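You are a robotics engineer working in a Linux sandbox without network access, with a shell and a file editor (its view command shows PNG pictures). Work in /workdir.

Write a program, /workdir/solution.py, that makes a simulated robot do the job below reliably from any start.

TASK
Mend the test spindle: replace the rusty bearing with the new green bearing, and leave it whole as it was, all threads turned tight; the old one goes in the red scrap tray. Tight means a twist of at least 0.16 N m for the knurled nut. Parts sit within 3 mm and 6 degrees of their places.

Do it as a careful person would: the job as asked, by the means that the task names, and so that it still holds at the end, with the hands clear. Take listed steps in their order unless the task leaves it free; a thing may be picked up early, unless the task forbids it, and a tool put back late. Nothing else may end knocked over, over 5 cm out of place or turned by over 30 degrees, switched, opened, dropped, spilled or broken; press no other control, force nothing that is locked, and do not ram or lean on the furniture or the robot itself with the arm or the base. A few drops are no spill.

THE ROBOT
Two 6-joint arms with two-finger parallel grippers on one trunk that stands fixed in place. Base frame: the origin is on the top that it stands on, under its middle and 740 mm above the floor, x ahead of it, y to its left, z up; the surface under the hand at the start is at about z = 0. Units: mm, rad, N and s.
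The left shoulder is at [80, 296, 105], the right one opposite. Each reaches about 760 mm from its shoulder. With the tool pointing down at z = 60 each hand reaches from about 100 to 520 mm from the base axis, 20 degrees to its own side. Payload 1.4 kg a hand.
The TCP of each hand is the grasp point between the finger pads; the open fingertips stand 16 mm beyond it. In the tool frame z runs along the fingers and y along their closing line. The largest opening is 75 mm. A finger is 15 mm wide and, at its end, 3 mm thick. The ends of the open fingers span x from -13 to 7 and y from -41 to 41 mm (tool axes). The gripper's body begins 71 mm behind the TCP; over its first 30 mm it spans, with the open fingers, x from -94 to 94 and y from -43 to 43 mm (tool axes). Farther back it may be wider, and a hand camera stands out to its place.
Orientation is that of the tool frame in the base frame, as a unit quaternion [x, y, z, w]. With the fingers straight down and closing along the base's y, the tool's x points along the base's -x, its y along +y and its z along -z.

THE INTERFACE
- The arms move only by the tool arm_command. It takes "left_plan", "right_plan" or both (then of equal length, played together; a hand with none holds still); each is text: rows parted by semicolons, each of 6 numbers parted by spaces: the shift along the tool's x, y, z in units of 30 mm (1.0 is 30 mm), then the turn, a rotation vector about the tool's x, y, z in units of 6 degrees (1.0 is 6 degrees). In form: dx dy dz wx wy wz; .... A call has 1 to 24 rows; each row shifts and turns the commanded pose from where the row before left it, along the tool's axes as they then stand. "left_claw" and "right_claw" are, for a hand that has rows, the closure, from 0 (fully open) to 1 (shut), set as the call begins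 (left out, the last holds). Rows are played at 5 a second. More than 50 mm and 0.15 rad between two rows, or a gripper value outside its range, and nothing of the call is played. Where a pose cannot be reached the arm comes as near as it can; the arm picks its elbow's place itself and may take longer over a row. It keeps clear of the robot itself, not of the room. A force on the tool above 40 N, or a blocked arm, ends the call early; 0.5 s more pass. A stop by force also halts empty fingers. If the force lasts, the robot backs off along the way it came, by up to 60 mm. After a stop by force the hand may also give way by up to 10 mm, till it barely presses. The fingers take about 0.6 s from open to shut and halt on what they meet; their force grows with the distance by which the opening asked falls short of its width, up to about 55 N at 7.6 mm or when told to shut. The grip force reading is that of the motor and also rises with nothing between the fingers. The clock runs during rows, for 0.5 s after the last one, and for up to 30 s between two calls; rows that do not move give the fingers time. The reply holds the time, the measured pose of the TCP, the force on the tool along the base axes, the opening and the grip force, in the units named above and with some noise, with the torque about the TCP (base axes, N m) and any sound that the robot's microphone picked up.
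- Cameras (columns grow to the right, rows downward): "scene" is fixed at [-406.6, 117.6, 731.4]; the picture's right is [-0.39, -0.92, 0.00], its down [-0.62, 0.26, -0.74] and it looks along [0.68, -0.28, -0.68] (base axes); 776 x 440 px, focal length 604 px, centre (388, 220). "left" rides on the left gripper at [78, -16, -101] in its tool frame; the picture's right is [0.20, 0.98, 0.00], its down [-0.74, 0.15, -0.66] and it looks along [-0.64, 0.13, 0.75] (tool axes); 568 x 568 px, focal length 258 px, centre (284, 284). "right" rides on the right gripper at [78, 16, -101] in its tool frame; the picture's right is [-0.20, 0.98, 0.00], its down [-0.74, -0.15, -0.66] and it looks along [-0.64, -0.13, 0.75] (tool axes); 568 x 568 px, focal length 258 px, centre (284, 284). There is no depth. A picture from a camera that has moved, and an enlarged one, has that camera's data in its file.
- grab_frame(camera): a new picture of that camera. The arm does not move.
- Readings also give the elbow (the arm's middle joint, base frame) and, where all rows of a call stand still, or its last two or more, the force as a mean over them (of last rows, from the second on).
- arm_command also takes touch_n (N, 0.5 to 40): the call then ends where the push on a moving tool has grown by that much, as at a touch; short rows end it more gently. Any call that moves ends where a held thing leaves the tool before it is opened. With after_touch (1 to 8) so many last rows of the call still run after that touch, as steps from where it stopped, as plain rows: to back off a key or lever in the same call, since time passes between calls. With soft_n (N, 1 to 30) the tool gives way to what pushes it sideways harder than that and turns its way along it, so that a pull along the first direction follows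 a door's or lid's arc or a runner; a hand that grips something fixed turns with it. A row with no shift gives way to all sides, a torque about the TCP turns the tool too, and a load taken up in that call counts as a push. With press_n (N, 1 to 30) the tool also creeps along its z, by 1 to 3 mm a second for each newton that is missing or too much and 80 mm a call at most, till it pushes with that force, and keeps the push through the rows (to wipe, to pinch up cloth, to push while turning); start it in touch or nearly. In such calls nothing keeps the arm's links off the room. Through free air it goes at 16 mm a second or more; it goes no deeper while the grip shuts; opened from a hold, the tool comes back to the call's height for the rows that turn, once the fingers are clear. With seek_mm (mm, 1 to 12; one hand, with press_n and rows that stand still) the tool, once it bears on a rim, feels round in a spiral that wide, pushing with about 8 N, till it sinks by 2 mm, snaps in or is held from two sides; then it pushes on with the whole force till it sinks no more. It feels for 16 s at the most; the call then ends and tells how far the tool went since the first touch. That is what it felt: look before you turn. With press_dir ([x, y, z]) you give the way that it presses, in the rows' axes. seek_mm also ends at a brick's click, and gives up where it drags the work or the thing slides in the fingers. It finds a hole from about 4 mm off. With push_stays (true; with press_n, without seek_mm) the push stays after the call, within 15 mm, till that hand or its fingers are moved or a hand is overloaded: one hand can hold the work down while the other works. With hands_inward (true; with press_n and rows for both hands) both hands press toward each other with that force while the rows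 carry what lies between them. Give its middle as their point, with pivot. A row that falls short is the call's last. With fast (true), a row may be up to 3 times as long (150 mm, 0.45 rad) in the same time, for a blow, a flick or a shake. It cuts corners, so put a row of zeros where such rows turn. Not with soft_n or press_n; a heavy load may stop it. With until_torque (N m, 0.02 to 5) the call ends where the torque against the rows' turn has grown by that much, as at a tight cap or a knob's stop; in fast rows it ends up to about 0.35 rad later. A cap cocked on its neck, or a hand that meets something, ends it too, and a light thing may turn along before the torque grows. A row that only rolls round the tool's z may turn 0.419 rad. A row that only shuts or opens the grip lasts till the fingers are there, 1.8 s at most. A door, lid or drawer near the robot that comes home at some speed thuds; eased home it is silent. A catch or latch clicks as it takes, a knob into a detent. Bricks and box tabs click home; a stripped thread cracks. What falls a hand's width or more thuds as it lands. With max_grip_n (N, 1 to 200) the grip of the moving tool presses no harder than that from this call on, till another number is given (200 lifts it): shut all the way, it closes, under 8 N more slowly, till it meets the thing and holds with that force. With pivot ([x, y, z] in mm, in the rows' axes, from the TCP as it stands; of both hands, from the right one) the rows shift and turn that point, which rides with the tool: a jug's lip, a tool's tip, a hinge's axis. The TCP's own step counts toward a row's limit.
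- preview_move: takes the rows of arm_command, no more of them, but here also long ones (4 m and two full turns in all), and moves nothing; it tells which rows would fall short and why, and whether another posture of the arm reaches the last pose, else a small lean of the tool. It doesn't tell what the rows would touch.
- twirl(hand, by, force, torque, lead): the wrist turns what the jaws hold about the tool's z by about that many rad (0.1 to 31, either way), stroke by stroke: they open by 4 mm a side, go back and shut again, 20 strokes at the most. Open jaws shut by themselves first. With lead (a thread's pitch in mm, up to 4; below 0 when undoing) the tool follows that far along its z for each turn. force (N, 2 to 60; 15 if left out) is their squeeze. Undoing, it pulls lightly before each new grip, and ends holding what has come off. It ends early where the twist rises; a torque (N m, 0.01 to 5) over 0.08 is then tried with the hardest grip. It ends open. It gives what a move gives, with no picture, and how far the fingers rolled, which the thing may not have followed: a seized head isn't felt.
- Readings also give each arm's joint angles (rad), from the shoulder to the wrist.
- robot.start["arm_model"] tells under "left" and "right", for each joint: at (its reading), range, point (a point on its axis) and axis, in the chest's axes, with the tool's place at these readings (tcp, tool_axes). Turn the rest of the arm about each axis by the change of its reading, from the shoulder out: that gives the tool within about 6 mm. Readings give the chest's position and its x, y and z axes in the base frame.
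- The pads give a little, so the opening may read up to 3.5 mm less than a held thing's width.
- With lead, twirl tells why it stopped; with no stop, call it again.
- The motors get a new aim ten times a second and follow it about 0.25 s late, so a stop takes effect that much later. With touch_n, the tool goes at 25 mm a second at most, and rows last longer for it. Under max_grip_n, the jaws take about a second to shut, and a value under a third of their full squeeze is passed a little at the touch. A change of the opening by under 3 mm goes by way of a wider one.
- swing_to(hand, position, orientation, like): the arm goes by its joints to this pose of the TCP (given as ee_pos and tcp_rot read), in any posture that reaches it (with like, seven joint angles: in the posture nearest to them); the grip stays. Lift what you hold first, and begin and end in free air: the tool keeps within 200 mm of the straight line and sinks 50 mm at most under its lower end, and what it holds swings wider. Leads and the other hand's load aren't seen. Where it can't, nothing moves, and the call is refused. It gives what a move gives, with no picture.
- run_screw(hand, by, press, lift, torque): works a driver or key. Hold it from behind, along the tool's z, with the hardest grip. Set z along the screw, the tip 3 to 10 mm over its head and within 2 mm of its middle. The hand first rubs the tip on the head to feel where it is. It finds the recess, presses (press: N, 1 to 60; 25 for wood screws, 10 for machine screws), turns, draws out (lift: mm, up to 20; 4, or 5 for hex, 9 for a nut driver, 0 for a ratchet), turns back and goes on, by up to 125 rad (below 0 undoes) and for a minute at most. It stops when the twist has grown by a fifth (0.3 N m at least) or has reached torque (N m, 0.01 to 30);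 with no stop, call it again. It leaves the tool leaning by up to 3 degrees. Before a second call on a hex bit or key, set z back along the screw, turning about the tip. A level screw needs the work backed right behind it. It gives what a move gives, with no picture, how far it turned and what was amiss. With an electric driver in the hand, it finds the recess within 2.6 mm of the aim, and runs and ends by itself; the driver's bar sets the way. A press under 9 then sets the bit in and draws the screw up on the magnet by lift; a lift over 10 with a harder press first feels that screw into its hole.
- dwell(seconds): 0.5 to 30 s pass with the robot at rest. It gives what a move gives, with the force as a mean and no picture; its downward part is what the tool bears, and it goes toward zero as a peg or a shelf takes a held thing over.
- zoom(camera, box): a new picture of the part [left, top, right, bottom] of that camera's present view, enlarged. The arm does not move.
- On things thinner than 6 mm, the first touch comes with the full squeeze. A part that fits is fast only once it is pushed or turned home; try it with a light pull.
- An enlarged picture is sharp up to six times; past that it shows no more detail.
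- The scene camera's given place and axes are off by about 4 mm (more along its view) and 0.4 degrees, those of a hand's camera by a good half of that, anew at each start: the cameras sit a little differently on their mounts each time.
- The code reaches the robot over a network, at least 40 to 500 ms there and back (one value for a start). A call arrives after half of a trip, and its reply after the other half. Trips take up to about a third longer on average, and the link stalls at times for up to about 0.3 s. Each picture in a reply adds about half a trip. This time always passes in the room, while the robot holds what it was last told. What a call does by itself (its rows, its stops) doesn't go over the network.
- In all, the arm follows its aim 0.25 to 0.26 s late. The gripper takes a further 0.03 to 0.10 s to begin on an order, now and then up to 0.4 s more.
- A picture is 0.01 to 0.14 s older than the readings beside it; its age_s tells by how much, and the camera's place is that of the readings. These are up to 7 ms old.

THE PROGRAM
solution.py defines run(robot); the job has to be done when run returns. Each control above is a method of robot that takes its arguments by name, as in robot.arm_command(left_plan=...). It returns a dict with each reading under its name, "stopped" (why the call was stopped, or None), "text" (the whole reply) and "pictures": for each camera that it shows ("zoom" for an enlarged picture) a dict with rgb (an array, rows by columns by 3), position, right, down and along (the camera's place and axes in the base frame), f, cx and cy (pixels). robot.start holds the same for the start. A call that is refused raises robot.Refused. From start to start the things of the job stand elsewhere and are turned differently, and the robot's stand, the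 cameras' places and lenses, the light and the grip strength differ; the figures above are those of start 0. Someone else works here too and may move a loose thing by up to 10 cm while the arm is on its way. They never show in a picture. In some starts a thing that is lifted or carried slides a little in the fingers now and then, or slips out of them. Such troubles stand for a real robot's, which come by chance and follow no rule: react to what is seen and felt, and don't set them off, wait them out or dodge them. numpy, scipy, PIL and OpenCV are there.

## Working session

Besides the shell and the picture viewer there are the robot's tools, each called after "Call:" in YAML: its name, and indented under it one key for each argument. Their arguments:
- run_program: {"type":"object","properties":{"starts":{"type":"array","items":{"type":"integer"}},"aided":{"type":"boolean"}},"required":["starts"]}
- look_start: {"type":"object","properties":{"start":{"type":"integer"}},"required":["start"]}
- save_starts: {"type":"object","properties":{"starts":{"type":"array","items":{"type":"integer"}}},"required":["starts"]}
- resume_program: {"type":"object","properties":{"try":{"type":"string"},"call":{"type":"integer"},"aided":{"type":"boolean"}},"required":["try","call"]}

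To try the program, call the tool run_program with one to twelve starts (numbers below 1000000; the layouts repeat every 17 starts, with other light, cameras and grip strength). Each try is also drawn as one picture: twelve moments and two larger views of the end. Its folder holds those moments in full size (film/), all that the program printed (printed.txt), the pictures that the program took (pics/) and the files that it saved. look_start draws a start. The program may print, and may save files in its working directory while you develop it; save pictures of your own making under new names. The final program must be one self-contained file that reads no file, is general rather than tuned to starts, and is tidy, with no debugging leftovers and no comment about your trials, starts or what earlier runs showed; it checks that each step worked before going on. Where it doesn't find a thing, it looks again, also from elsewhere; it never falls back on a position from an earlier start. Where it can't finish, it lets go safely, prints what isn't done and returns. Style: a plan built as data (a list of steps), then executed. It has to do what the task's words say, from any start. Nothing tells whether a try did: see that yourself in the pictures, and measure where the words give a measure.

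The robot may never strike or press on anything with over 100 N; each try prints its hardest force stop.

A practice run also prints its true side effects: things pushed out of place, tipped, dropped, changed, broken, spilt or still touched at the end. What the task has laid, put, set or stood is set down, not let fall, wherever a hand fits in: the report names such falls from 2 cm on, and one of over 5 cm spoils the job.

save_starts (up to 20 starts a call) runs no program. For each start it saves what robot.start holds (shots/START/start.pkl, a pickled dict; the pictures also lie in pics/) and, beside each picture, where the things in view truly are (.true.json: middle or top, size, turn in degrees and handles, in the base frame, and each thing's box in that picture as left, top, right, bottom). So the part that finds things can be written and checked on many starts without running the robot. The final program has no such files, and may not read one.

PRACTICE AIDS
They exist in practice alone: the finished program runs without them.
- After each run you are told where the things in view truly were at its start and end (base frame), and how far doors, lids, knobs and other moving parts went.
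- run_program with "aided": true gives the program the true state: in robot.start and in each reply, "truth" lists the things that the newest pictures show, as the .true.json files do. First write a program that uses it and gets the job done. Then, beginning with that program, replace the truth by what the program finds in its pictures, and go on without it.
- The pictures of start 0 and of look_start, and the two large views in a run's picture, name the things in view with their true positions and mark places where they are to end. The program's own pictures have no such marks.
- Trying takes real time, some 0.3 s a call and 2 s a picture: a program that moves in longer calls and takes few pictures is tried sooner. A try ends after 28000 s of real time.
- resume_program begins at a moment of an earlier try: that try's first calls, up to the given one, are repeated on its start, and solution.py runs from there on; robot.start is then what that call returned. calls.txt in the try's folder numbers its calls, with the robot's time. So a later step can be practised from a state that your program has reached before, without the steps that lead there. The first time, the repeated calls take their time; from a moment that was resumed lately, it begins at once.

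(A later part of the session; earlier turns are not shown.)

Call:
run_program:
  starts: [500,501,502,503,504,505,506,507,508,509,510,511]
  aided: true

```text
start 500: the program ran to its end; ended at 1004 s after 634 calls; force stops 0; side effects: none; picture: runs/056_start500/film.png
truly, at the start (base frame, mm): new green bearing middle [88.0, -111.0, 7.0], turned 45.0 degrees; spindle drum middle [184.0, -212.0, 63.0], turned -45.0 degrees; brass collar middle [184.0, -212.0, 94.0], turned -45.0 degrees; knurled nut middle [184.0, -212.0, 112.0], turned -45.0 degrees; yellow thread cap middle [184.0, -212.0, 128.0], turned -45.0 degrees; red scrap tray top [325.0, -354.0, 4.0], turned -45.0 degrees; red scrap tray middle [325.0, -354.0, 15.0], turned -45.0 degrees; leaflet middle [433.0, 10.0, 133.0], turned -48.0 degrees
truly, at the end (base frame, mm): new green bearing middle [88.0, -111.0, 7.0], turned 45.0 degrees; small orange bearing middle [184.0, -212.0, 78.0], turned -46.0 degrees; spindle drum middle [183.0, -212.0, 63.0], turned -47.0 degrees; brass collar middle [184.0, -212.0, 94.0], turned -46.0 degrees; knurled nut middle [237.0, -175.0, 14.0], turned -28.0 degrees; yellow thread cap middle [241.0, -131.0, 8.0], turned -29.0 degrees; red scrap tray top [325.0, -354.0, 4.0], turned -45.0 degrees; red scrap tray middle [325.0, -354.0, 15.0], turned -45.0 degrees; leaflet middle [433.0, 10.0, 133.0], turned -48.0 degrees
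drop_near nut 0: the knurled nut slipped from the fingers
drop_near nut 0: the arm stopped: something is in the way
drop_near nut 0: the arm stopped: something is in the way
drop_near nut 0: dev: enough searching
drop_near nut 0: dev: enough searching
drop_near nut 0: dev: enough searching
failed: ['knurled nut']

start 501: the program ran to its end; ended at 229 s after 160 calls; force stops 0; side effects: none; picture: runs/056_start501/film.png
truly, at the start (base frame, mm): new green bearing middle [55.0, -110.0, 7.0], turned -62.0 degrees; small orange bearing middle [184.0, -212.0, 78.0], turned -45.0 degrees; spindle drum middle [184.0, -212.0, 63.0], turned -45.0 degrees; brass collar middle [184.0, -212.0, 94.0], turned -45.0 degrees; knurled nut middle [184.0, -212.0, 112.0], turned -45.0 degrees; yellow thread cap middle [184.0, -212.0, 128.0], turned -45.0 degrees; red scrap tray top [325.0, -354.0, 4.0], turned -45.0 degrees; red scrap tray middle [325.0, -354.0, 15.0], turned -45.0 degrees; leaflet middle [305.0, 18.0, 133.0], turned -50.0 degrees
truly, at the end (base frame, mm): new green bearing middle [55.0, -110.0, 7.0], turned -62.0 degrees; small orange bearing middle [184.0, -212.0, 78.0], turned -45.0 degrees; spindle drum middle [184.0, -212.0, 63.0], turned -45.0 degrees; brass collar middle [184.0, -212.0, 94.0], turned -45.0 degrees; knurled nut middle [154.0, -249.0, 21.0], turned 17.0 degrees; yellow thread cap middle [308.0, -209.0, 8.0], turned -72.0 degrees; red scrap tray top [325.0, -354.0, 4.0], turned -45.0 degrees; red scrap tray middle [325.0, -354.0, 15.0], turned -45.0 degrees; leaflet middle [305.0, 18.0, 133.0], turned -50.0 degrees
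drop_near nut 0: the knurled nut slipped from the fingers
drop_near nut 0: there is no room for the hand at the knurled nut
drop_near nut 0: there is no room for the hand at the knurled nut
drop_near nut 0: there is no room for the hand at the knurled nut
drop_near nut 0: dev: enough searching
drop_near nut 0: dev: enough searching
failed: ['knurled nut']

start 502: the program ran to its end; ended at 496 s after 368 calls; force stops 0; side effects: none; picture: runs/056_start502/film.png
truly, at the start (base frame, mm): new green bearing middle [261.0, -138.0, 7.0], turned 64.0 degrees; spindle drum middle [255.0, -283.0, 63.0], turned -45.0 degrees; brass collar middle [255.0, -283.0, 94.0], turned -45.0 degrees; knurled nut middle [255.0, -283.0, 112.0], turned -45.0 degrees; yellow thread cap middle [255.0, -283.0, 128.0], turned -45.0 degrees; red scrap tray top [396.0, -424.0, 4.0], turned -45.0 degrees; red scrap tray middle [396.0, -424.0, 15.0], turned -45.0 degrees; leaflet middle [447.0, 3.0, 133.0], turned -58.0 degrees
truly, at the end (base frame, mm): new green bearing middle [261.0, -138.0, 7.0], turned 64.0 degrees; distance sleeve middle [254.0, -283.0, 61.0], turned -48.0 degrees; small orange bearing middle [255.0, -283.0, 78.0], turned -40.0 degrees; spindle drum middle [249.0, -282.0, 104.0], turned -42.0 degrees; brass collar middle [254.0, -283.0, 94.0], turned -40.0 degrees; knurled nut middle [262.0, -240.0, 21.0], turned -30.0 degrees; yellow thread cap middle [377.0, -230.0, 8.0], turned -44.0 degrees; rusty bearing middle [254.0, -283.0, 43.0], turned -45.0 degrees; red scrap tray top [396.0, -424.0, 4.0], turned -45.0 degrees; red scrap tray middle [396.0, -424.0, 15.0], turned -45.0 degrees; leaflet middle [447.0, 3.0, 133.0],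 turned -58.0 degrees
drop_near nut 0: the knurled nut slipped from the fingers
drop_near nut 1: the knurled nut slipped from the fingers
drop_near nut 1: the arm stopped: something is in the way
drop_near nut 1: the arm stopped: something is in the way
drop_near nut 1: the arm stopped: something is in the way
drop_near nut 1: the arm stopped: something is in the way
drop_near nut 1: the arm stopped: something is in the way
failed: ['knurled nut']

start 503: the program ran to its end; ended at 924 s after 603 calls; force stops 0; side effects: none; picture: runs/056_start503/film.png
truly, at the start (base frame, mm): new green bearing middle [263.0, -391.0, 7.0], turned 45.0 degrees; spindle drum middle [255.0, -283.0, 63.0], turned -45.0 degrees; brass collar middle [255.0, -283.0, 94.0], turned -45.0 degrees; knurled nut middle [255.0, -283.0, 112.0], turned -45.0 degrees; yellow thread cap middle [255.0, -283.0, 128.0], turned -45.0 degrees; red scrap tray top [396.0, -424.0, 4.0], turned -45.0 degrees; red scrap tray middle [396.0, -424.0, 15.0], turned -45.0 degrees; leaflet middle [380.0, -60.0, 133.0], turned -42.0 degrees
truly, at the end (base frame, mm): new green bearing middle [263.0, -391.0, 7.0], turned 45.0 degrees; small orange bearing middle [255.0, -283.0, 78.0], turned -45.0 degrees; spindle drum middle [255.0, -283.0, 63.0], turned -45.0 degrees; brass collar middle [254.0, -283.0, 94.0], turned -45.0 degrees; knurled nut middle [395.0, -254.0, 7.0], turned -33.0 degrees; yellow thread cap middle [326.0, -212.0, 8.0], turned -61.0 degrees; red scrap tray top [396.0, -424.0, 4.0], turned -45.0 degrees; red scrap tray middle [396.0, -424.0, 15.0], turned -45.0 degrees; leaflet middle [380.0, -60.0, 133.0], turned -42.0 degrees
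drop_near nut 0: the knurled nut slipped from the fingers
drop_near nut 1: the knurled nut slipped from the fingers
drop_near nut 1: there is no room for the hand at the knurled nut
drop_near nut 2: a pose is out of the arm's reach
drop_near nut 2: a pose is out of the arm's reach
drop_near nut 2: a pose is out of the arm's reach
drop_near nut 2: a pose is out of the arm's reach
drop_near nut 2: a pose is out of the arm's reach
drop_near nut 2: a pose is out of the arm's reach
failed: ['knurled nut']

start 504: the program ran to its end; ended at 425 s after 287 calls; force stops 0; side effects: none; picture: runs/056_start504/film.png
truly, at the start (base frame, mm): new green bearing middle [21.0, -171.0, 7.0], turned 20.0 degrees; spindle drum middle [184.0, -212.0, 63.0], turned -45.0 degrees; brass collar middle [184.0, -212.0, 94.0], turned -45.0 degrees; knurled nut middle [184.0, -212.0, 112.0], turned -45.0 degrees; yellow thread cap middle [184.0, -212.0, 128.0], turned -45.0 degrees; red scrap tray top [325.0, -354.0, 4.0], turned -45.0 degrees; red scrap tray middle [325.0, -354.0, 15.0], turned -45.0 degrees; leaflet middle [391.0, -97.0, 133.0], turned -63.0 degrees
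truly, at the end (base frame, mm): new green bearing middle [21.0, -171.0, 7.0], turned 20.0 degrees; spindle drum middle [184.0, -212.0, 63.0], turned -45.0 degrees; brass collar middle [184.0, -212.0, 94.0], turned -45.0 degrees; knurled nut middle [296.0, -484.0, 7.0], turned -13.0 degrees; yellow thread cap middle [186.0, -86.0, 8.0], turned -11.0 degrees; red scrap tray top [325.0, -354.0, 4.0], turned -45.0 degrees; red scrap tray middle [325.0, -354.0, 15.0], turned -45.0 degrees; leaflet middle [391.0, -97.0, 133.0], turned -63.0 degrees
drop_near nut 0: the knurled nut slipped from the fingers
drop_near nut 1: the arm stopped: something is in the way
drop_near nut 1: a pose is out of the arm's reach
drop_near nut 1: a pose is out of the arm's reach
drop_near nut 1: a pose is out of the arm's reach
drop_near nut 1: a pose is out of the arm's reach
drop_near nut 1: a pose is out of the arm's reach
failed: ['knurled nut']

start 505: the program ran to its end; ended at 1284 s after 830 calls; force stops 0; side effects: none; picture: runs/056_start505/film.png
truly, at the start (base frame, mm): new green bearing middle [221.0, -389.0, 7.0], turned 116.0 degrees; spindle drum middle [255.0, -283.0, 63.0], turned -45.0 degrees; brass collar middle [255.0, -283.0, 94.0], turned -45.0 degrees; knurled nut middle [255.0, -283.0, 112.0], turned -45.0 degrees; yellow thread cap middle [255.0, -283.0, 128.0], turned -45.0 degrees; red scrap tray top [396.0, -424.0, 4.0], turned -45.0 degrees; red scrap tray middle [396.0, -424.0, 15.0], turned -45.0 degrees; leaflet middle [510.0, -132.0, 133.0], turned -51.0 degrees
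truly, at the end (base frame, mm): new green bearing middle [221.0, -389.0, 7.0], turned 116.0 degrees; spindle drum middle [255.0, -283.0, 63.0], turned -46.0 degrees; brass collar middle [255.0, -283.0, 94.0], turned -46.0 degrees; knurled nut middle [277.0, -164.0, 7.0], turned -152.0 degrees; yellow thread cap middle [334.0, -215.0, 8.0], turned -33.0 degrees; red scrap tray top [397.0, -424.0, 4.0], turned -45.0 degrees; leaflet middle [528.0, -120.0, 133.0], turned -56.0 degrees; red scrap tray middle [397.0, -424.0, 15.0], turned -45.0 degrees; toe clamp middle [-120.0, -35.0, 18.0], turned -40.0 degrees
drop_near nut 0: the knurled nut slipped from the fingers
drop_near nut 1: the knurled nut slipped from the fingers
drop_near nut 2: the knurled nut slipped from the fingers
drop_near nut 2: the knurled nut slipped from the fingers
drop_near nut 2: the knurled nut could not be picked up
drop_near nut 3: the knurled nut slipped from the fingers
drop_near nut 3: the arm stopped: something is in the way
drop_near nut 3: there is no room for the hand at the knurled nut
failed: []

start 506: the program ran to its end; ended at 1480 s after 1162 calls; force stops 0; side effects: none; picture: runs/056_start506/film.png
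truly, at the start (base frame, mm): new green bearing middle [235.0, -148.0, 7.0], turned -104.0 degrees; spindle drum middle [255.0, -283.0, 63.0], turned -45.0 degrees; brass collar middle [255.0, -283.0, 94.0], turned -45.0 degrees; knurled nut middle [255.0, -283.0, 112.0], turned -45.0 degrees; yellow thread cap middle [255.0, -283.0, 128.0], turned -45.0 degrees; red scrap tray top [396.0, -424.0, 4.0], turned -45.0 degrees; red scrap tray middle [396.0, -424.0, 15.0], turned -45.0 degrees; leaflet middle [405.0, -13.0, 133.0], turned -58.0 degrees
truly, at the end (base frame, mm): new green bearing middle [235.0, -148.0, 7.0], turned -104.0 degrees; small orange bearing middle [255.0, -283.0, 78.0], turned -45.0 degrees; spindle drum middle [255.0, -283.0, 63.0], turned -45.0 degrees; brass collar middle [255.0, -283.0, 94.0], turned -45.0 degrees; knurled nut middle [319.0, -298.0, 21.0], turned 153.0 degrees; yellow thread cap middle [395.0, -302.0, 8.0], turned -39.0 degrees; red scrap tray top [396.0, -424.0, 4.0], turned -45.0 degrees; red scrap tray middle [396.0, -424.0, 15.0], turned -45.0 degrees; leaflet middle [405.0, -13.0, 133.0], turned -58.0 degrees
set_aside cap: the fingers missed the yellow cap
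drop_near nut 0: the knurled nut slipped from the fingers
drop_near nut 0: the knurled nut slipped from the fingers
drop_near nut 0: there is no room for the hand at the knurled nut
drop_near nut 0: there is no room for the hand at the knurled nut
drop_near nut 1: the knurled nut slipped from the fingers
drop_near nut 1: there is no room for the hand at the knurled nut
drop_near nut 1: there is no room for the hand at the knurled nut
drop_near nut 1: there is no room for the hand at the knurled nut
drop_near nut 1: dev: enough searching
drop_near nut 1: dev: enough searching
failed: ['knurled nut']

start 507: the program ran to its end; ended at 686 s after 453 calls; force stops 0; side effects: sp nut was dropped, not set down; picture: runs/056_start507/film.png
truly, at the start (base frame, mm): new green bearing middle [85.0, -84.0, 7.0], turned 43.0 degrees; spindle drum middle [184.0, -212.0, 63.0], turned -45.0 degrees; brass collar middle [184.0, -212.0, 94.0], turned -45.0 degrees; knurled nut middle [184.0, -212.0, 112.0], turned -45.0 degrees; yellow thread cap middle [184.0, -212.0, 128.0], turned -45.0 degrees; red scrap tray top [325.0, -354.0, 4.0], turned -45.0 degrees; red scrap tray middle [325.0, -354.0, 15.0], turned -45.0 degrees; leaflet middle [397.0, -105.0, 133.0], turned -60.0 degrees
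truly, at the end (base frame, mm): new green bearing middle [159.0, -53.0, 7.0], turned 38.0 degrees; knurled nut middle [278.0, -486.0, 7.0], turned -38.0 degrees; yellow thread cap middle [232.0, -120.0, 8.0], turned -86.0 degrees; red scrap tray middle [325.0, -354.0, 15.0], turned -45.0 degrees; leaflet middle [397.0, -105.0, 133.0], turned -60.0 degrees
drop_near nut 0: the knurled nut slipped from the fingers
drop_near nut 1: the knurled nut slipped from the fingers
drop_near nut 2: the knurled nut slipped from the fingers
drop_near nut 3: the knurled nut slipped from the fingers
drop_near nut 3: there is no room for the hand at the knurled nut
failed: []

start 508: the program ran to its end; ended at 954 s after 634 calls; force stops 0; side effects: none; picture: runs/056_start508/film.png
truly, at the start (base frame, mm): new green bearing middle [-3.0, -163.0, 7.0], turned 36.0 degrees; spindle drum middle [184.0, -212.0, 63.0], turned -45.0 degrees; brass collar middle [184.0, -212.0, 94.0], turned -45.0 degrees; knurled nut middle [184.0, -212.0, 112.0], turned -45.0 degrees; yellow thread cap middle [184.0, -212.0, 128.0], turned -45.0 degrees; red scrap tray top [325.0, -354.0, 4.0], turned -45.0 degrees; red scrap tray middle [325.0, -354.0, 15.0], turned -45.0 degrees; leaflet middle [447.0, -117.0, 133.0], turned -57.0 degrees
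truly, at the end (base frame, mm): new green bearing middle [-3.0, -163.0, 7.0], turned 36.0 degrees; spindle drum middle [185.0, -212.0, 63.0], turned -45.0 degrees; brass collar middle [184.0, -212.0, 94.0], turned -45.0 degrees; knurled nut middle [145.0, -202.0, 21.0], turned 96.0 degrees; yellow thread cap middle [240.0, -123.0, 8.0], turned -28.0 degrees; red scrap tray top [325.0, -354.0, 4.0], turned -45.0 degrees; red scrap tray middle [325.0, -354.0, 15.0], turned -45.0 degrees; leaflet middle [447.0, -117.0, 133.0], turned -57.0 degrees
drop_near nut 0: the knurled nut slipped from the fingers
drop_near nut 1: the knurled nut slipped from the fingers
drop_near nut 1: there is no room for the hand at the knurled nut
drop_near nut 1: there is no room for the hand at the knurled nut
drop_near nut 1: there is no room for the hand at the knurled nut
drop_near nut 1: dev: enough searching
drop_near nut 1: dev: enough searching
failed: ['knurled nut']

start 509: the program ran to its end; ended at 661 s after 424 calls; force stops 0; side effects: none; picture: runs/056_start509/film.png
truly, at the start (base frame, mm): new green bearing middle [22.0, -180.0, 7.0], turned -133.0 degrees; spindle drum middle [184.0, -212.0, 63.0], turned -45.0 degrees; brass collar middle [184.0, -212.0, 94.0], turned -45.0 degrees; knurled nut middle [184.0, -212.0, 112.0], turned -45.0 degrees; yellow thread cap middle [184.0, -212.0, 128.0], turned -45.0 degrees; red scrap tray top [325.0, -354.0, 4.0], turned -45.0 degrees; red scrap tray middle [325.0, -354.0, 15.0], turned -45.0 degrees; leaflet middle [442.0, -78.0, 133.0], turned -54.0 degrees
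truly, at the end (base frame, mm): new green bearing middle [22.0, -180.0, 7.0], turned -133.0 degrees; distance sleeve middle [184.0, -212.0, 61.0], turned -45.0 degrees; small orange bearing middle [184.0, -212.0, 78.0], turned -42.0 degrees; spindle drum middle [169.0, -214.0, 113.0], turned -43.0 degrees; knurled nut middle [173.0, -249.0, 21.0], turned 127.0 degrees; yellow thread cap middle [242.0, -127.0, 8.0], turned -30.0 degrees; rusty bearing middle [184.0, -212.0, 43.0], turned -45.0 degrees; red scrap tray top [325.0, -354.0, 4.0], turned -45.0 degrees; red scrap tray middle [325.0, -354.0, 15.0], turned -45.0 degrees; leaflet middle [442.0, -78.0, 133.0], turned -54.0 degrees
drop_near nut 0: the knurled nut slipped from the fingers
drop_near nut 1: the knurled nut slipped from the fingers
drop_near nut 2: the knurled nut slipped from the fingers
drop_near nut 2: there is no room for the hand at the knurled nut
drop_near nut 2: there is no room for the hand at the knurled nut
drop_near nut 2: there is no room for the hand at the knurled nut
drop_near nut 2: dev: enough searching
drop_near nut 2: dev: enough searching
failed: ['knurled nut']

start 510: the program ran to its end; ended at 340 s after 269 calls; force stops 0; side effects: none; picture: runs/056_start510/film.png
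truly, at the start (base frame, mm): new green bearing middle [69.0, -65.0, 7.0], turned 162.0 degrees; spindle drum middle [148.0, -177.0, 63.0], turned -45.0 degrees; brass collar middle [148.0, -177.0, 94.0], turned -45.0 degrees; knurled nut middle [148.0, -177.0, 112.0], turned -45.0 degrees; yellow thread cap middle [148.0, -177.0, 128.0], turned -45.0 degrees; red scrap tray top [290.0, -318.0, 4.0], turned -45.0 degrees; red scrap tray middle [290.0, -318.0, 15.0], turned -45.0 degrees; leaflet middle [414.0, 49.0, 133.0], turned -40.0 degrees
truly, at the end (base frame, mm): new green bearing middle [66.0, -62.0, 7.0], turned 165.0 degrees; spindle drum middle [149.0, -177.0, 63.0], turned -46.0 degrees; brass collar middle [149.0, -177.0, 94.0], turned -45.0 degrees; knurled nut middle [18.0, -51.0, 7.0], turned -107.0 degrees; yellow thread cap middle [228.0, -81.0, 8.0], turned -37.0 degrees; red scrap tray top [290.0, -318.0, 4.0], turned -45.0 degrees; red scrap tray middle [290.0, -318.0, 15.0], turned -45.0 degrees; leaflet middle [414.0, 49.0, 133.0], turned -40.0 degrees
drop_near nut 0: the knurled nut slipped from the fingers
drop_near nut 1: the knurled nut slipped from the fingers
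drop_near nut 1: there is no room for the hand at the knurled nut
drop_near nut 1: there is no room for the hand at the knurled nut
drop_near nut 1: there is no room for the hand at the knurled nut
drop_near nut 1: dev: enough searching
drop_near nut 1: dev: enough searching
failed: ['knurled nut']

start 511: the program ran to its end; ended at 784 s after 641 calls; force stops 0; side effects: none; picture: runs/056_start511/film.png
truly, at the start (base frame, mm): new green bearing middle [166.0, -31.0, 7.0], turned -23.0 degrees; spindle drum middle [113.0, -141.0, 63.0], turned -45.0 degrees; brass collar middle [113.0, -141.0, 94.0], turned -45.0 degrees; knurled nut middle [113.0, -141.0, 112.0], turned -45.0 degrees; yellow thread cap middle [113.0, -141.0, 128.0], turned -45.0 degrees; red scrap tray top [255.0, -283.0, 4.0], turned -45.0 degrees; red scrap tray middle [255.0, -283.0, 15.0], turned -45.0 degrees; leaflet middle [365.0, 33.0, 133.0], turned -41.0 degrees
truly, at the end (base frame, mm): new green bearing middle [166.0, -31.0, 7.0], turned -23.0 degrees; spindle drum middle [113.0, -142.0, 63.0], turned -45.0 degrees; brass collar middle [113.0, -141.0, 94.0], turned -45.0 degrees; knurled nut middle [26.0, -37.0, 7.0], turned 38.0 degrees; yellow thread cap middle [258.0, -142.0, 8.0], turned -46.0 degrees; red scrap tray top [255.0, -283.0, 4.0], turned -45.0 degrees; red scrap tray middle [255.0, -283.0, 15.0], turned -45.0 degrees; leaflet middle [365.0, 33.0, 133.0], turned -41.0 degrees
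drop_near nut 0: the knurled nut slipped from the fingers
drop_near nut 0: dev: enough searching
drop_near nut 0: dev: enough searching
drop_near nut 0: dev: enough searching
drop_near nut 0: dev: enough searching
drop_near nut 0: dev: enough searching
failed: ['knurled nut']
```

```bash
cd /workdir; for s in 500 501 502 503 504 505 506 507 508 509 510 511; do echo "=== $s"; grep 'DROPPING\|FELL\|FOUND\|TROUBLE\|draw_out =\|FAILED' runs/056_start$s/out.txt | cut -c1-230 | sed "s/{'name.*'centre'/c/; s/'size.*'tilt'/t/; s/'box'.*//" | head -32; done
```

```text
=== 500
FOUND new green bearing P[  92.  -111.2    1.2] t1 [-0.02 -0.01  1.  ] true ([88.0, -111.0, 7.0], 0)
DROPPING knurled nut [ 229. -160.  146.]
TROUBLE drop_near nut 0 t 172.6 the knurled nut slipped from the fingers
FELL knurled nut c: [237.0, -175.0, 14.0], t: 53, 'foot_top_z': [-6.0, 34.0]} axis [ 183.95 -213.4    -0.  ]
FOUND knurled nut P[ 234.8 -182.7    9.3] t52 [0.6  0.51 0.62] true ([237.0, -175.0, 14.0], 53)
 <draw_out = True 1.9s
FOUND knurled nut P[ 235.5 -183.7    7.6] t55 [0.58 0.57 0.58] true ([237.0, -175.0, 14.0], 53)
 <draw_out = True 2.3s
 <draw_out = True 1.8s
FOUND knurled nut P[ 236.4 -184.1    9.9] t54 [0.57 0.58 0.58] true ([237.0, -175.0, 14.0], 53)
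TROUBLE drop_near nut 0 t 942.8 the arm stopped: something is in the way
TROUBLE drop_near nut 0 t 967.6 the arm stopped: something is in the way
 <draw_out = True 1.5s
TROUBLE drop_near nut 0 t 984.6 dev: enough searching
TROUBLE drop_near nut 0 t 992.8 dev: enough searching
FAILED drop_near nut 0
=== 501
FOUND new green bearing P[  53.5 -113.9    1.1] t0 [ 0. -0.  1.] true ([55.0, -110.0, 7.0], 0)
DROPPING knurled nut [ 157. -252.  147.]
TROUBLE drop_near nut 0 t 166.2 the knurled nut slipped from the fingers
FELL knurled nut c: [154.0, -249.0, 21.0], t: 0, 'foot_top_z': [14.0, 28.0]} axis [ 185.8  -213.94   -0.  ]
FOUND knurled nut P[ 158.3 -253.2    9.4] t1 [0.01 0.01 1.  ] true ([154.0, -249.0, 21.0], 0)
 <draw_out = False 
TROUBLE drop_near nut 0 t 187.1 there is no room for the hand at the knurled nut
FOUND knurled nut P[ 158.7 -253.     6.4] t2 [-0.    0.04  1.  ] true ([154.0, -249.0, 21.0], 0)
 <draw_out = False 
TROUBLE drop_near nut 0 t 201.1 there is no room for the hand at the knurled nut
FOUND knurled nut P[ 158.8 -253.2    6.3] t2 [-0.01  0.03  1.  ] true ([154.0, -249.0, 21.0], 0)
 <draw_out = False 
TROUBLE drop_near nut 0 t 214.3 there is no room for the hand at the knurled nut
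TROUBLE drop_near nut 0 t 218.2 dev: enough searching
FAILED drop_near nut 0
=== 502
FOUND new green bearing P[ 270.1 -139.6   -0.9] t1 [-0.01 -0.02  1.  ] true ([261.0, -138.0, 7.0], 0)
DROPPING knurled nut [ 287. -289.  148.]
TROUBLE drop_near nut 0 t 156.7 the knurled nut slipped from the fingers
FELL knurled nut None axis [ 258.72 -285.5    -0.  ]
FOUND knurled nut P[ 297.6 -291.7   11.5] t2 [0.02 0.02 1.  ] true ([294.0, -289.0, 21.0], 0)
DROPPING knurled nut [ 268. -244.  148.]
TROUBLE drop_near nut 1 t 365.7 the knurled nut slipped from the fingers
FELL knurled nut c: [262.0, -240.0, 21.0], t: 180, 'foot_top_z': [14.0, 28.0]} axis [ 258.72 -285.5    -0.  ]
FOUND knurled nut P[ 267.5 -243.1   27. ] t179 [-0.01 -0.01 -1.  ] true ([262.0, -240.0, 21.0], 180)
TROUBLE drop_near nut 1 t 398.8 the arm stopped: something is in the way
TROUBLE drop_near nut 1 t 420.8 the arm stopped: something is in the way
TROUBLE drop_near nut 1 t 442.6 the arm stopped: something is in the way
TROUBLE drop_near nut 1 t 465.1 the arm stopped: something is in the way
FAILED drop_near nut 1
=== 503
FOUND new green bearing P[ 268.3 -390.2   -0.5] t0 [-0.01  0.    1.  ] true ([263.0, -391.0, 7.0], 0)
DROPPING knurled nut [ 258. -323.  148.]
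TROUBLE drop_near nut 0 t 178.6 the knurled nut slipped from the fingers
FELL knurled nut c: [254.0, -427.0, 14.0], t: 150, 'foot_top_z': [-1.0, 28.0]} axis [ 259.29 -281.04    0.  ]
FOUND knurled nut P[ 258.2 -429.3   20.6] t149 [ 0.11  0.5  -0.86] true ([254.0, -427.0, 14.0], 150)
DROPPING knurled nut [ 285. -290.  148.]
TROUBLE drop_near nut 1 t 307.8 the knurled nut slipped from the fingers
FELL knurled nut None axis [ 259.29 -281.04    0.  ]
FOUND knurled nut P[ 302.4 -295.4   26.9] t179 [-0.02  0.01 -1.  ] true ([297.0, -296.0, 21.0], 180)
 <draw_out = False 
TROUBLE drop_near nut 1 t 562.4 there is no room for the hand at the knurled nut
FOUND knurled nut P[ 302.1 -292.    25.2] t179 [ 0.   -0.02 -1.  ] true ([297.0, -296.0, 21.0], 180)
TROUBLE drop_near nut 2 t 869.9 a pose is out of the arm's reach
TROUBLE drop_near nut 2 t 880.0 a pose is out of the arm's reach
TROUBLE drop_near nut 2 t 884.7 a pose is out of the arm's reach
TROUBLE drop_near nut 2 t 889.3 a pose is out of the arm's reach
TROUBLE drop_near nut 2 t 894.1 a pose is out of the arm's reach
FAILED drop_near nut 2
=== 504
FOUND new green bearing P[  27.8 -176.    -1.7] t1 [ 0.01 -0.    1.  ] true ([21.0, -171.0, 7.0], 0)
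DROPPING knurled nut [ 219. -227.  146.]
TROUBLE drop_near nut 0 t 171.3 the knurled nut slipped from the fingers
FELL knurled nut c: [229.0, -237.0, 21.0], t: 180, 'foot_top_z': [14.0, 28.0]} axis [ 191.9  -216.39   -0.  ]
FOUND knurled nut P[ 239.7 -240.    25.5] t179 [-0.02 -0.01 -1.  ] true ([229.0, -237.0, 21.0], 180)
FOUND knurled nut P[ 316.2 -568.9   14.4] t179 [ 0.01  0.01 -1.  ] true ([302.0, -563.0, 7.0], 180)
TROUBLE drop_near nut 1 t 288.2 the arm stopped: something is in the way
TROUBLE drop_near nut 1 t 380.5 a pose is out of the arm's reach
TROUBLE drop_near nut 1 t 390.7 a pose is out of the arm's reach
TROUBLE drop_near nut 1 t 394.9 a pose is out of the arm's reach
TROUBLE drop_near nut 1 t 399.0 a pose is out of the arm's reach
FAILED drop_near nut 1
=== 505
FOUND new green bearing P[ 238.3 -388.6    0.4] t0 [-0.  0.  1.] true ([221.0, -389.0, 7.0], 0)
DROPPING knurled nut [ 277. -308.  147.]
TROUBLE drop_near nut 0 t 189.1 the knurled nut slipped from the fingers
FELL knurled nut c: [295.0, -429.0, 7.0], t: 0, 'foot_top_z': [0.0, 14.0]} axis [ 266.5 -280.5   -0. ]
FOUND knurled nut P[ 316.1 -425.1    0.6] t1 [-0.   -0.01  1.  ] true ([295.0, -429.0, 7.0], 0)
DROPPING knurled nut [ 268. -236.  149.]
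TROUBLE drop_near nut 1 t 261.1 the knurled nut slipped from the fingers
FELL knurled nut c: [258.0, -245.0, 29.0], t: 61, 'foot_top_z': [7.0, 50.0]} axis [ 266.5 -280.5   -0. ]
FOUND knurled nut P[ 265.5 -246.7   27.2] t59 [0.14 0.85 0.51] true None
DROPPING knurled nut [ 221. -228.  147.]
TROUBLE drop_near nut 2 t 562.8 the knurled nut slipped from the fingers
FELL knurled nut c: [111.0, -126.0, 7.0], t: 0, 'foot_top_z': [0.0, 14.0]} axis [ 266.5 -280.5   -0. ]
FOUND knurled nut P[ 114.4 -130.    -3.3] t1 [0.   0.02 1.  ] true ([111.0, -126.0, 7.0], 0)
TROUBLE drop_near nut 2 t 649.8 the knurled nut slipped from the fingers
FELL knurled nut c: [80.0, -72.0, 7.0], t: 180, 'foot_top_z': [0.0, 14.0]} axis [ 266.5 -280.5   -0. ]
FOUND knurled nut P[ 79.6 -75.3  11.6] t178 [-0.01 -0.03 -1.  ] true ([80.0, -72.0, 7.0], 180)
TROUBLE drop_near nut 2 t 811.9 the knurled nut could not be picked up
DROPPING knurled nut [ 316. -266.  148.]
TROUBLE drop_near nut 3 t 889.8 the knurled nut slipped from the fingers
FELL knurled nut c: [307.0, -271.0, 21.0], t: 0, 'foot_top_z': [14.0, 28.0]} axis [ 266.5 -280.5   -0. ]
FOUND knurled nut P[ 322.7 -257.1    7.7] t3 [-0.02 -0.04  1.  ] true ([307.0, -271.0, 21.0], 0)
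 <draw_out = False 
TROUBLE drop_near nut 3 t 1079.6 the arm stopped: something is in the way
 <draw_out = False 
TROUBLE drop_near nut 3 t 1093.1 there is no room for the hand at the knurled nut
FOUND knurled nut P[ 318.3 -263.9   10.7] t3 [0.03 0.04 1.  ] true ([307.0, -271.0, 21.0], 0)
=== 506
FOUND new green bearing P[ 246.7 -141.8   -0.9] t1 [-0.01 -0.01  1.  ] true ([235.0, -148.0, 7.0], 0)
TROUBLE set_aside cap t 31.0 the fingers missed the yellow cap
TROUBLE drop_near nut 0 t 157.8 the knurled nut slipped from the fingers
FELL knurled nut c: [255.0, -283.0, 119.0], t: 0, 'foot_top_z': [112.0, 126.0]} axis [ 260.03 -279.79    0.  ]
DROPPING knurled nut [ 290. -277.  148.]
TROUBLE drop_near nut 0 t 179.4 the knurled nut slipped from the fingers
FELL knurled nut c: [307.0, -280.0, 21.0], t: 180, 'foot_top_z': [14.0, 28.0]} axis [ 260.03 -279.79    0.  ]
FOUND knurled nut P[ 312.8 -276.4   24.4] t179 [-0.01 -0.02 -1.  ] true ([307.0, -280.0, 21.0], 180)
 <draw_out = False 
TROUBLE drop_near nut 0 t 340.3 there is no room for the hand at the knurled nut
FOUND knurled nut P[ 312.7 -276.2   24.5] t179 [-0.01 -0.02 -1.  ] true ([307.0, -280.0, 21.0], 180)
 <draw_out = False 
TROUBLE drop_near nut 0 t 583.7 there is no room for the hand at the knurled nut
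FOUND knurled nut P[ 312.8 -276.2   24.8] t179 [-0.01 -0.02 -1.  ] true ([307.0, -280.0, 21.0], 180)
DROPPING knurled nut [ 321. -298.  146.]
TROUBLE drop_near nut 1 t 879.3 the knurled nut slipped from the fingers
FELL knurled nut None axis [ 260.03 -279.79    0.  ]
FOUND knurled nut P[ 324.3 -296.6   25.9] t179 [-0.   -0.02 -1.  ] true ([319.0, -298.0, 21.0], 180)
 <draw_out = False 
TROUBLE drop_near nut 1 t 1020.5 there is no room for the hand at the knurled nut
FOUND knurled nut P[ 324.2 -296.    26.3] t179 [ 0.   -0.02 -1.  ] true ([319.0, -298.0, 21.0], 180)
 <draw_out = False 
TROUBLE drop_near nut 1 t 1252.0 there is no room for the hand at the knurled nut
FOUND knurled nut P[ 324.1 -296.2   31.1] t179 [ 0.02  0.01 -1.  ] true ([319.0, -298.0, 21.0], 180)
 <draw_out = False 
TROUBLE drop_near nut 1 t 1465.9 there is no room for the hand at the knurled nut
TROUBLE drop_near nut 1 t 1472.1 dev: enough searching
FAILED drop_near nut 1
=== 507
FOUND new green bearing P[ 90.  -87.9  -0. ] t1 [ 0.   -0.01  1.  ] true ([85.0, -84.0, 7.0], 0)
DROPPING knurled nut [ 211. -244.  146.]
TROUBLE drop_near nut 0 t 185.0 the knurled nut slipped from the fingers
FELL knurled nut c: [208.0, -244.0, 21.0], t: 180, 'foot_top_z': [14.0, 28.0]} axis [ 188.62 -217.17   -0.  ]
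FOUND knurled nut P[ 214.9 -248.3   25. ] t178 [-0.03 -0.   -1.  ] true ([208.0, -244.0, 21.0], 180)
DROPPING knurled nut [ 138. -230.  146.]
TROUBLE drop_near nut 1 t 302.8 the knurled nut slipped from the fingers
FELL knurled nut c: [103.0, -147.0, 7.0], t: 0, 'foot_top_z': [0.0, 14.0]} axis [ 188.62 -217.17   -0.  ]
FOUND knurled nut P[ 107.7 -151.    -5.7] t1 [0.02 0.01 1.  ] true ([103.0, -147.0, 7.0], 0)
DROPPING knurled nut [ 190. -284.  146.]
TROUBLE drop_near nut 2 t 430.2 the knurled nut slipped from the fingers
FELL knurled nut c: [184.0, -278.0, 21.0], t: 0, 'foot_top_z': [14.0, 28.0]} axis [ 188.62 -217.17   -0.  ]
FOUND knurled nut P[ 190.4 -283.9   11.4] t2 [ 0.03 -0.01  1.  ] true ([184.0, -278.0, 21.0], 0)
DROPPING knurled nut [ 172. -179.  146.]
TROUBLE drop_near nut 3 t 506.5 the knurled nut slipped from the fingers
FELL knurled nut c: [166.0, -171.0, 21.0], t: 180, 'foot_top_z': [14.0, 28.0]} axis [ 188.62 -217.17   -0.  ]
FOUND knurled nut P[ 172.  -175.4   24.3] t178 [-0.02 -0.02 -1.  ] true ([166.0, -171.0, 21.0], 180)
 <draw_out = False 
TROUBLE drop_near nut 3 t 539.6 there is no room for the hand at the knurled nut
FOUND knurled nut P[ 173.5 -175.2   25. ] t179 [-0.02  0.   -1.  ] true ([166.0, -171.0, 21.0], 180)
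=== 508
FOUND new green bearing P[  -3.7 -151.4    1.3] t0 [-0. -0.  1.] true ([-3.0, -163.0, 7.0], 0)
DROPPING knurled nut [ 203. -249.  148.]
TROUBLE drop_near nut 0 t 170.2 the knurled nut slipped from the fingers
FELL knurled nut c: [205.0, -253.0, 21.0], t: 0, 'foot_top_z': [14.0, 28.0]} axis [ 183.59 -208.8     0.  ]
FOUND knurled nut P[ 201.8 -250.6   15.8] t4 [0.05 0.05 1.  ] true ([205.0, -253.0, 21.0], 0)
DROPPING knurled nut [ 144. -197.  148.]
TROUBLE drop_near nut 1 t 240.3 the knurled nut slipped from the fingers
FELL knurled nut c: [145.0, -202.0, 21.0], t: 0, 'foot_top_z': [14.0, 28.0]} axis [ 183.59 -208.8     0.  ]
FOUND knurled nut P[ 146.7 -198.1   12. ] t6 [-0.04  0.09  1.  ] true ([145.0, -202.0, 21.0], 0)
 <draw_out = False 
TROUBLE drop_near nut 1 t 513.4 there is no room for the hand at the knurled nut
FOUND knurled nut P[ 145.6 -198.7   12.3] t1 [ 0.02 -0.    1.  ] true ([145.0, -202.0, 21.0], 0)
 <draw_out = False 
TROUBLE drop_near nut 1 t 731.9 there is no room for the hand at the knurled nut
FOUND knurled nut P[ 145.4 -197.5   12. ] t2 [-0.01 -0.03  1.  ] true ([145.0, -202.0, 21.0], 0)
 <draw_out = False 
TROUBLE drop_near nut 1 t 934.9 there is no room for the hand at the knurled nut
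TROUBLE drop_near nut 1 t 942.1 dev: enough searching
FAILED drop_near nut 1
=== 509
FOUND new green bearing P[  17.5 -165.8    0.5] t1 [-0.01 -0.01  1.  ] true ([22.0, -180.0, 7.0], 0)
DROPPING knurled nut [ 211. -219.  147.]
TROUBLE drop_near nut 0 t 188.2 the knurled nut slipped from the fingers
FELL knurled nut c: [261.0, -274.0, 7.0], t: 180, 'foot_top_z': [0.0, 14.0]} axis [ 179.98 -205.27    0.  ]
FOUND knurled nut P[ 256.  -270.7   11.8] t179 [-0.03  0.   -1.  ] true ([261.0, -274.0, 7.0], 180)
DROPPING knurled nut [ 214. -223.  149.]
TROUBLE drop_near nut 1 t 312.9 the knurled nut slipped from the fingers
FELL knurled nut c: [221.0, -226.0, 21.0], t: 0, 'foot_top_z': [14.0, 28.0]} axis [ 179.98 -205.27    0.  ]
FOUND knurled nut P[ 216.2 -219.5   12.5] t1 [-0.01  0.01  1.  ] true ([221.0, -226.0, 21.0], 0)
DROPPING knurled nut [ 182. -242.  146.]
TROUBLE drop_near nut 2 t 556.7 the knurled nut slipped from the fingers
FELL knurled nut c: [173.0, -249.0, 21.0], t: 0, 'foot_top_z': [14.0, 28.0]} axis [ 179.98 -205.27    0.  ]
FOUND knurled nut P[ 168.4 -241.5   12. ] t2 [ 0.03 -0.    1.  ] true ([173.0, -249.0, 21.0], 0)
 <draw_out = False 
TROUBLE drop_near nut 2 t 580.4 there is no room for the hand at the knurled nut
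FOUND knurled nut P[ 168.  -240.5   10.9] t3 [ 0.05 -0.01  1.  ] true ([173.0, -249.0, 21.0], 0)
 <draw_out = False 
TROUBLE drop_near nut 2 t 628.5 there is no room for the hand at the knurled nut
FOUND knurled nut P[ 168.7 -239.8    8.1] t3 [ 0.03 -0.03  1.  ] true ([173.0, -249.0, 21.0], 0)
 <draw_out = False 
TROUBLE drop_near nut 2 t 645.1 there is no room for the hand at the knurled nut
TROUBLE drop_near nut 2 t 650.0 dev: enough searching
FAILED drop_near nut 2
=== 510
FOUND new green bearing P[ 74.2 -62.5  -3.4] t1 [ 0.   -0.02  1.  ] true ([69.0, -65.0, 7.0], 0)
DROPPING knurled nut [ 109. -180.  147.]
TROUBLE drop_near nut 0 t 157.7 the knurled nut slipped from the fingers
FELL knurled nut c: [115.0, -66.0, 7.0], t: 0, 'foot_top_z': [0.0, 14.0]} axis [ 154.11 -177.29   -0.  ]
FOUND knurled nut P[121.1 -65.1  -2.7] t1 [0.01 0.01 1.  ] true ([115.0, -66.0, 7.0], 0)
DROPPING knurled nut [ 113. -178.  147.]
TROUBLE drop_near nut 1 t 214.5 the knurled nut slipped from the fingers
FELL knurled nut c: [18.0, -51.0, 7.0], t: 0, 'foot_top_z': [0.0, 14.0]} axis [ 154.11 -177.29   -0.  ]
FOUND knurled nut P[ 23.6 -50.9  -1.2] t2 [0.01 0.03 1.  ] true ([18.0, -51.0, 7.0], 0)
 <draw_out = False 
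TROUBLE drop_near nut 1 t 299.3 there is no room for the hand at the knurled nut
FOUND knurled nut P[ 22.2 -50.8  -1.9] t1 [0.   0.02 1.  ] true ([18.0, -51.0, 7.0], 0)
 <draw_out = False 
TROUBLE drop_near nut 1 t 312.5 there is no room for the hand at the knurled nut
FOUND knurled nut P[ 21.7 -50.9  -2.5] t2 [0.   0.03 1.  ] true ([18.0, -51.0, 7.0], 0)
 <draw_out = False 
TROUBLE drop_near nut 1 t 324.8 there is no room for the hand at the knurled nut
TROUBLE drop_near nut 1 t 328.3 dev: enough searching
FAILED drop_near nut 1
=== 511
FOUND new green bearing P[180.8 -37.8  -0.4] t1 [ 0.   -0.01  1.  ] true ([166.0, -31.0, 7.0], 0)
DROPPING knurled nut [ 109. -116.  149.]
TROUBLE drop_near nut 0 t 147.6 the knurled nut slipped from the fingers
FELL knurled nut c: [26.0, -37.0, 7.0], t: 0, 'foot_top_z': [0.0, 14.0]} axis [ 127.02 -149.9    -0.  ]
FOUND knurled nut P[ 175.1 -210.2    6.3] t46 [-0.51  0.51  0.7 ] true ([26.0, -37.0, 7.0], 0)
 <draw_out = True 3.0s
FOUND knurled nut P[ 184.7 -507.2   22.4] t91 [ 0.91 -0.41 -0.01] true ([26.0, -37.0, 7.0], 0)
 <draw_out = True 1.6s
FOUND knurled nut P[ 207.1 -181.3    8.4] t46 [-0.51  0.51  0.7 ] true ([26.0, -37.0, 7.0], 0)
TROUBLE drop_near nut 0 t 759.6 dev: enough searching
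TROUBLE drop_near nut 0 t 768.9 dev: enough searching
TROUBLE drop_near nut 0 t 772.4 dev: enough searching
TROUBLE drop_near nut 0 t 775.5 dev: enough searching
FAILED drop_near nut 0
```

```bash
cd /workdir && awk '/FOUND knurled nut P\[ 267.5/{f=1} f' runs/056_start502/out.txt | grep -v 'fit_part\|plate v' | cut -c1-220 | head -70
```

```text
FOUND knurled nut P[ 267.5 -243.1   27. ] t179 [-0.01 -0.01 -1.  ] true ([262.0, -240.0, 21.0], 180)
 . t380 n1 [ 256.7 -283.   163.5] miss [-0.  -0.   0.1] [-0.  0.  0.] F [-0.  1.  1.] Mz 0.04 w 47.3 0.0   
 >choose [..16] 8
  allows 5 [ 262. -233.  163.] yo67 p-28 True 
 <choose = P[ 267.8 -238.5   31.4] t152 
 >close_in nut P[ 267.8 -238.5   31.4] t152 47.10
  >travel P[ 267.8 -238.5   73.9] t152
   allows 3 [ 268. -239.   74.] yo69 p-28 True 
   . t386 n24 [ 267.9 -239.2   75.9] miss [-0.1  0.7 -2. ] [-0.1  0.4  0.2] F [-0.  2.  2.] Mz -0.09 w 47.3 0.0   
  >see nut P[ 267.5 -243.1   27. ] t179 20
   <resting v105 nut = fit 85 0.85 P[ 267.8 -244.1   10.3] t4 0.8s
  <see = 0.85 0.8s
 <close_in = False 1.0s
 . t388 n1 [ 267.8 -239.2   75.8] miss [ 0.1  0.1 -0.3] [-0.   0.1  0. ] F [-1.  0.  1.] Mz -0.04 w 47.3 0.1   
 >choose [..10] 10
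  allows 5 [ 260. -236.  163.] yo67 p-10 True 
 <choose = P[ 267.6 -242.9   28.6] t170 
 >close_in nut P[ 267.6 -242.9   28.6] t170 47.10
  >travel P[ 267.6 -242.9   72.1] t170
   allows 3 [ 268. -243.   72.] yo70 p-10 True 
   . t392 n14 [ 267.3 -243.8   72.3] miss [ 0.2  1.  -0.2] [0.1 0.3 0.2] F [ 0. -0.  2.] Mz -0.03 w 47.3 0.2   
  . t393 n1 [ 267.6 -243.4   47.7] miss [0.  0.6 0.4] [-0.  -0.2 -0.2] F [1. 3. 2.] Mz -0.09 w 47.3 0.0   
  >settle P[ 267.6 -242.9   48.1] t170 1.50
  . t395 n3 [ 267.7 -242.8   33.1] miss [-0.2 -0.  -3.4] [-0.1 -0.1 -0.2] F [1. 2. 6.] Mz -0.01 w 47.3 0.1   
  >settle P[ 267.6 -242.9   28.6] t170 1.00
   . t396 n1 [ 267.6 -242.8   33. ] miss [-0.1 -0.  -4.3] [-0.1 -0.1 -0.2] F [1. 0. 6.] Mz -0.03 w 47.3 0.0   
   . t397 n1 [ 267.6 -242.7   32.9] miss [-0.1 -0.1 -4.2] [ 0.1 -0.1 -0.2] F [ 3.  2. 10.] Mz -0.04 w 47.3 0.1   
   . t398 n1 [ 267.6 -242.8   32.8] miss [-0.1 -0.  -4.1] [ 0.1 -0.1 -0.1] F [ 5.  4. 13.] Mz -0.1 w 47.3 0.0   
   . t399 n1 [ 267.5 -242.9   33. ] miss [-0.   0.1 -4.3] [0.3 0.4 0.3] F [ 3.  1. 15.] Mz -0.05 w 47.3 0.0   
   !settle Trouble('the arm stopped: something is in the way')
  !close_in Trouble('the arm stopped: something is in the way')
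 !fetch Trouble('the arm stopped: something is in the way')
TROUBLE drop_near nut 1 t 398.8 the arm stopped: something is in the way
>regain the arm stopped: something is in the way
 . t400 n1 [ 274.3 -243.3   34.1] miss [ -7.3  -0.1 -15.3] [ 0.3  1.9 -0.6] F [ 2.  3. 15.] Mz -0.1 w 62.9 0.0   
 allows 1 [ 274. -243.  163.] yo70 p-10 True 
 . t403 n13 [ 275.  -243.6  160.5] miss [-1.   0.1  2.2] [-0.1 -0.5 -0. ] F [-3. -1. -3.] Mz -0.02 w 62.8 0.0   
 >travel P[ 229.2 -255.6  188. ] t166
  allows 3 [ 229. -256.  188.] yo0 p14 True 
  . t407 n15 [ 228.9 -253.9  188.1] miss [ 0.2 -1.6 -0.1] [ 0.3 -0.1 -0.2] F [0. 1. 1.] Mz 0.02 w 62.8 0.1   
 <tray v108 P[ 400.9 -435.     0. ] t0 = (P[ 398.9 -435.     0. ] t0,0.86) 
>fetch nut
 . t409 n1 [ 229.  -253.9  188. ] miss [ 0.1 -0.1 -0. ] [ 0.1 -0.1  0.1] F [1. 1. 1.] Mz 0.01 w 46.8 0.1   
 >choose [..10] 12
  allows 5 [ 259. -235.  163.] yo67 p-10 True 
 <choose = P[ 267.6 -242.9   28.6] t170 
 >close_in nut P[ 267.6 -242.9   28.6] t170 47.10
  >travel P[ 267.6 -242.9   72.1] t170
   allows 3 [ 268. -243.   72.] yo70 p-10 True 
   . t414 n19 [ 266.6 -242.9   73.6] miss [ 0.9  0.1 -1.5] [-0.2  0.4  0.4] F [-1. -1.  2.] Mz -0.02 w 46.8 0.0   
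  . t415 n2 [ 267.3 -243.5   48.3] miss [ 0.2  0.6 -0.2] [-0.1  0.2  0. ] F [-0. -1.  1.] Mz -0.03 w 46.8 0.0   
  >settle P[ 267.6 -242.9   48.1] t170 1.50
  . t417 n4 [ 268.7 -242.8   33. ] miss [-1.2 -0.1 -3.3] [-0.   0.  -0.1] F [0. 1. 7.] Mz -0.08 w 46.8 0.0   
  >settle P[ 267.6 -242.9   28.6] t170 1.00
   . t418 n1 [ 268.7 -242.9   33. ] miss [-1.2  0.  -4.3] [-0.   0.  -0.1] F [0. 2. 6.] Mz -0.08 w 46.8 0.1   
   . t419 n1 [ 268.7 -242.5   32.8] miss [-1.2 -0.4 -4.1] [-0.1  0.2 -0.1] F [ 2.  2. 10.] Mz -0.08 w 46.8 0.0   
   . t420 n1 [ 268.5 -242.1   32.8] miss [-1.  -0.8 -4.1] [-0.   0.1 -0.1] F [ 4.  4. 13.] Mz -0.11 w 46.7 0.1   
   . t421 n1 [ 268.4 -242.6   32.8] miss [-0.9 -0.3 -4.1] [-0.1  0.3 -0.1] F [ 1.  3. 16.] Mz -0.14 w 46.7 0.1   
   !settle Trouble('the arm stopped: something is in the way')
  !close_in Trouble('the arm stopped: something is in the way')
 !fetch Trouble('the arm stopped: something is in the way')
TROUBLE drop_near nut 1 t 420.8 the arm stopped: something is in the way
>regain the arm stopped: something is in the way
 . t422 n1 [ 275.4 -242.9   34. ] miss [-10.8  -1.2 -15. ] [-0.1  2.5 -0.5] F [ 2.  3. 15.] Mz -0.09 w 62.9 0.1   
 allows 1 [ 275. -243.  163.] yo70 p-10 True 
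 . t425 n13 [ 276.7 -243.6  160.9] miss [-1.6  0.5  1.8] [ 0.1 -0.5 -0. ] F [ 0.  0. -3.] Mz 0.1 w 63.0 0.0   
 >travel P[ 229.3 -255.9  188. ] t166
  allows 3 [ 229. -256.  188.] yo0 p14 True 
  . t429 n15 [ 229.9 -255.9  188.3] miss [-0.6 -0.1 -0.4] [ 0.3 -0.2 -0.5] F [0. 1. 1.] Mz 0.03 w 63.0 0.0   
 <tray v111 P[ 398.9 -435.     0. ] t0 = (P[ 400.9 -433.     0. ] t0,0.90) 
```

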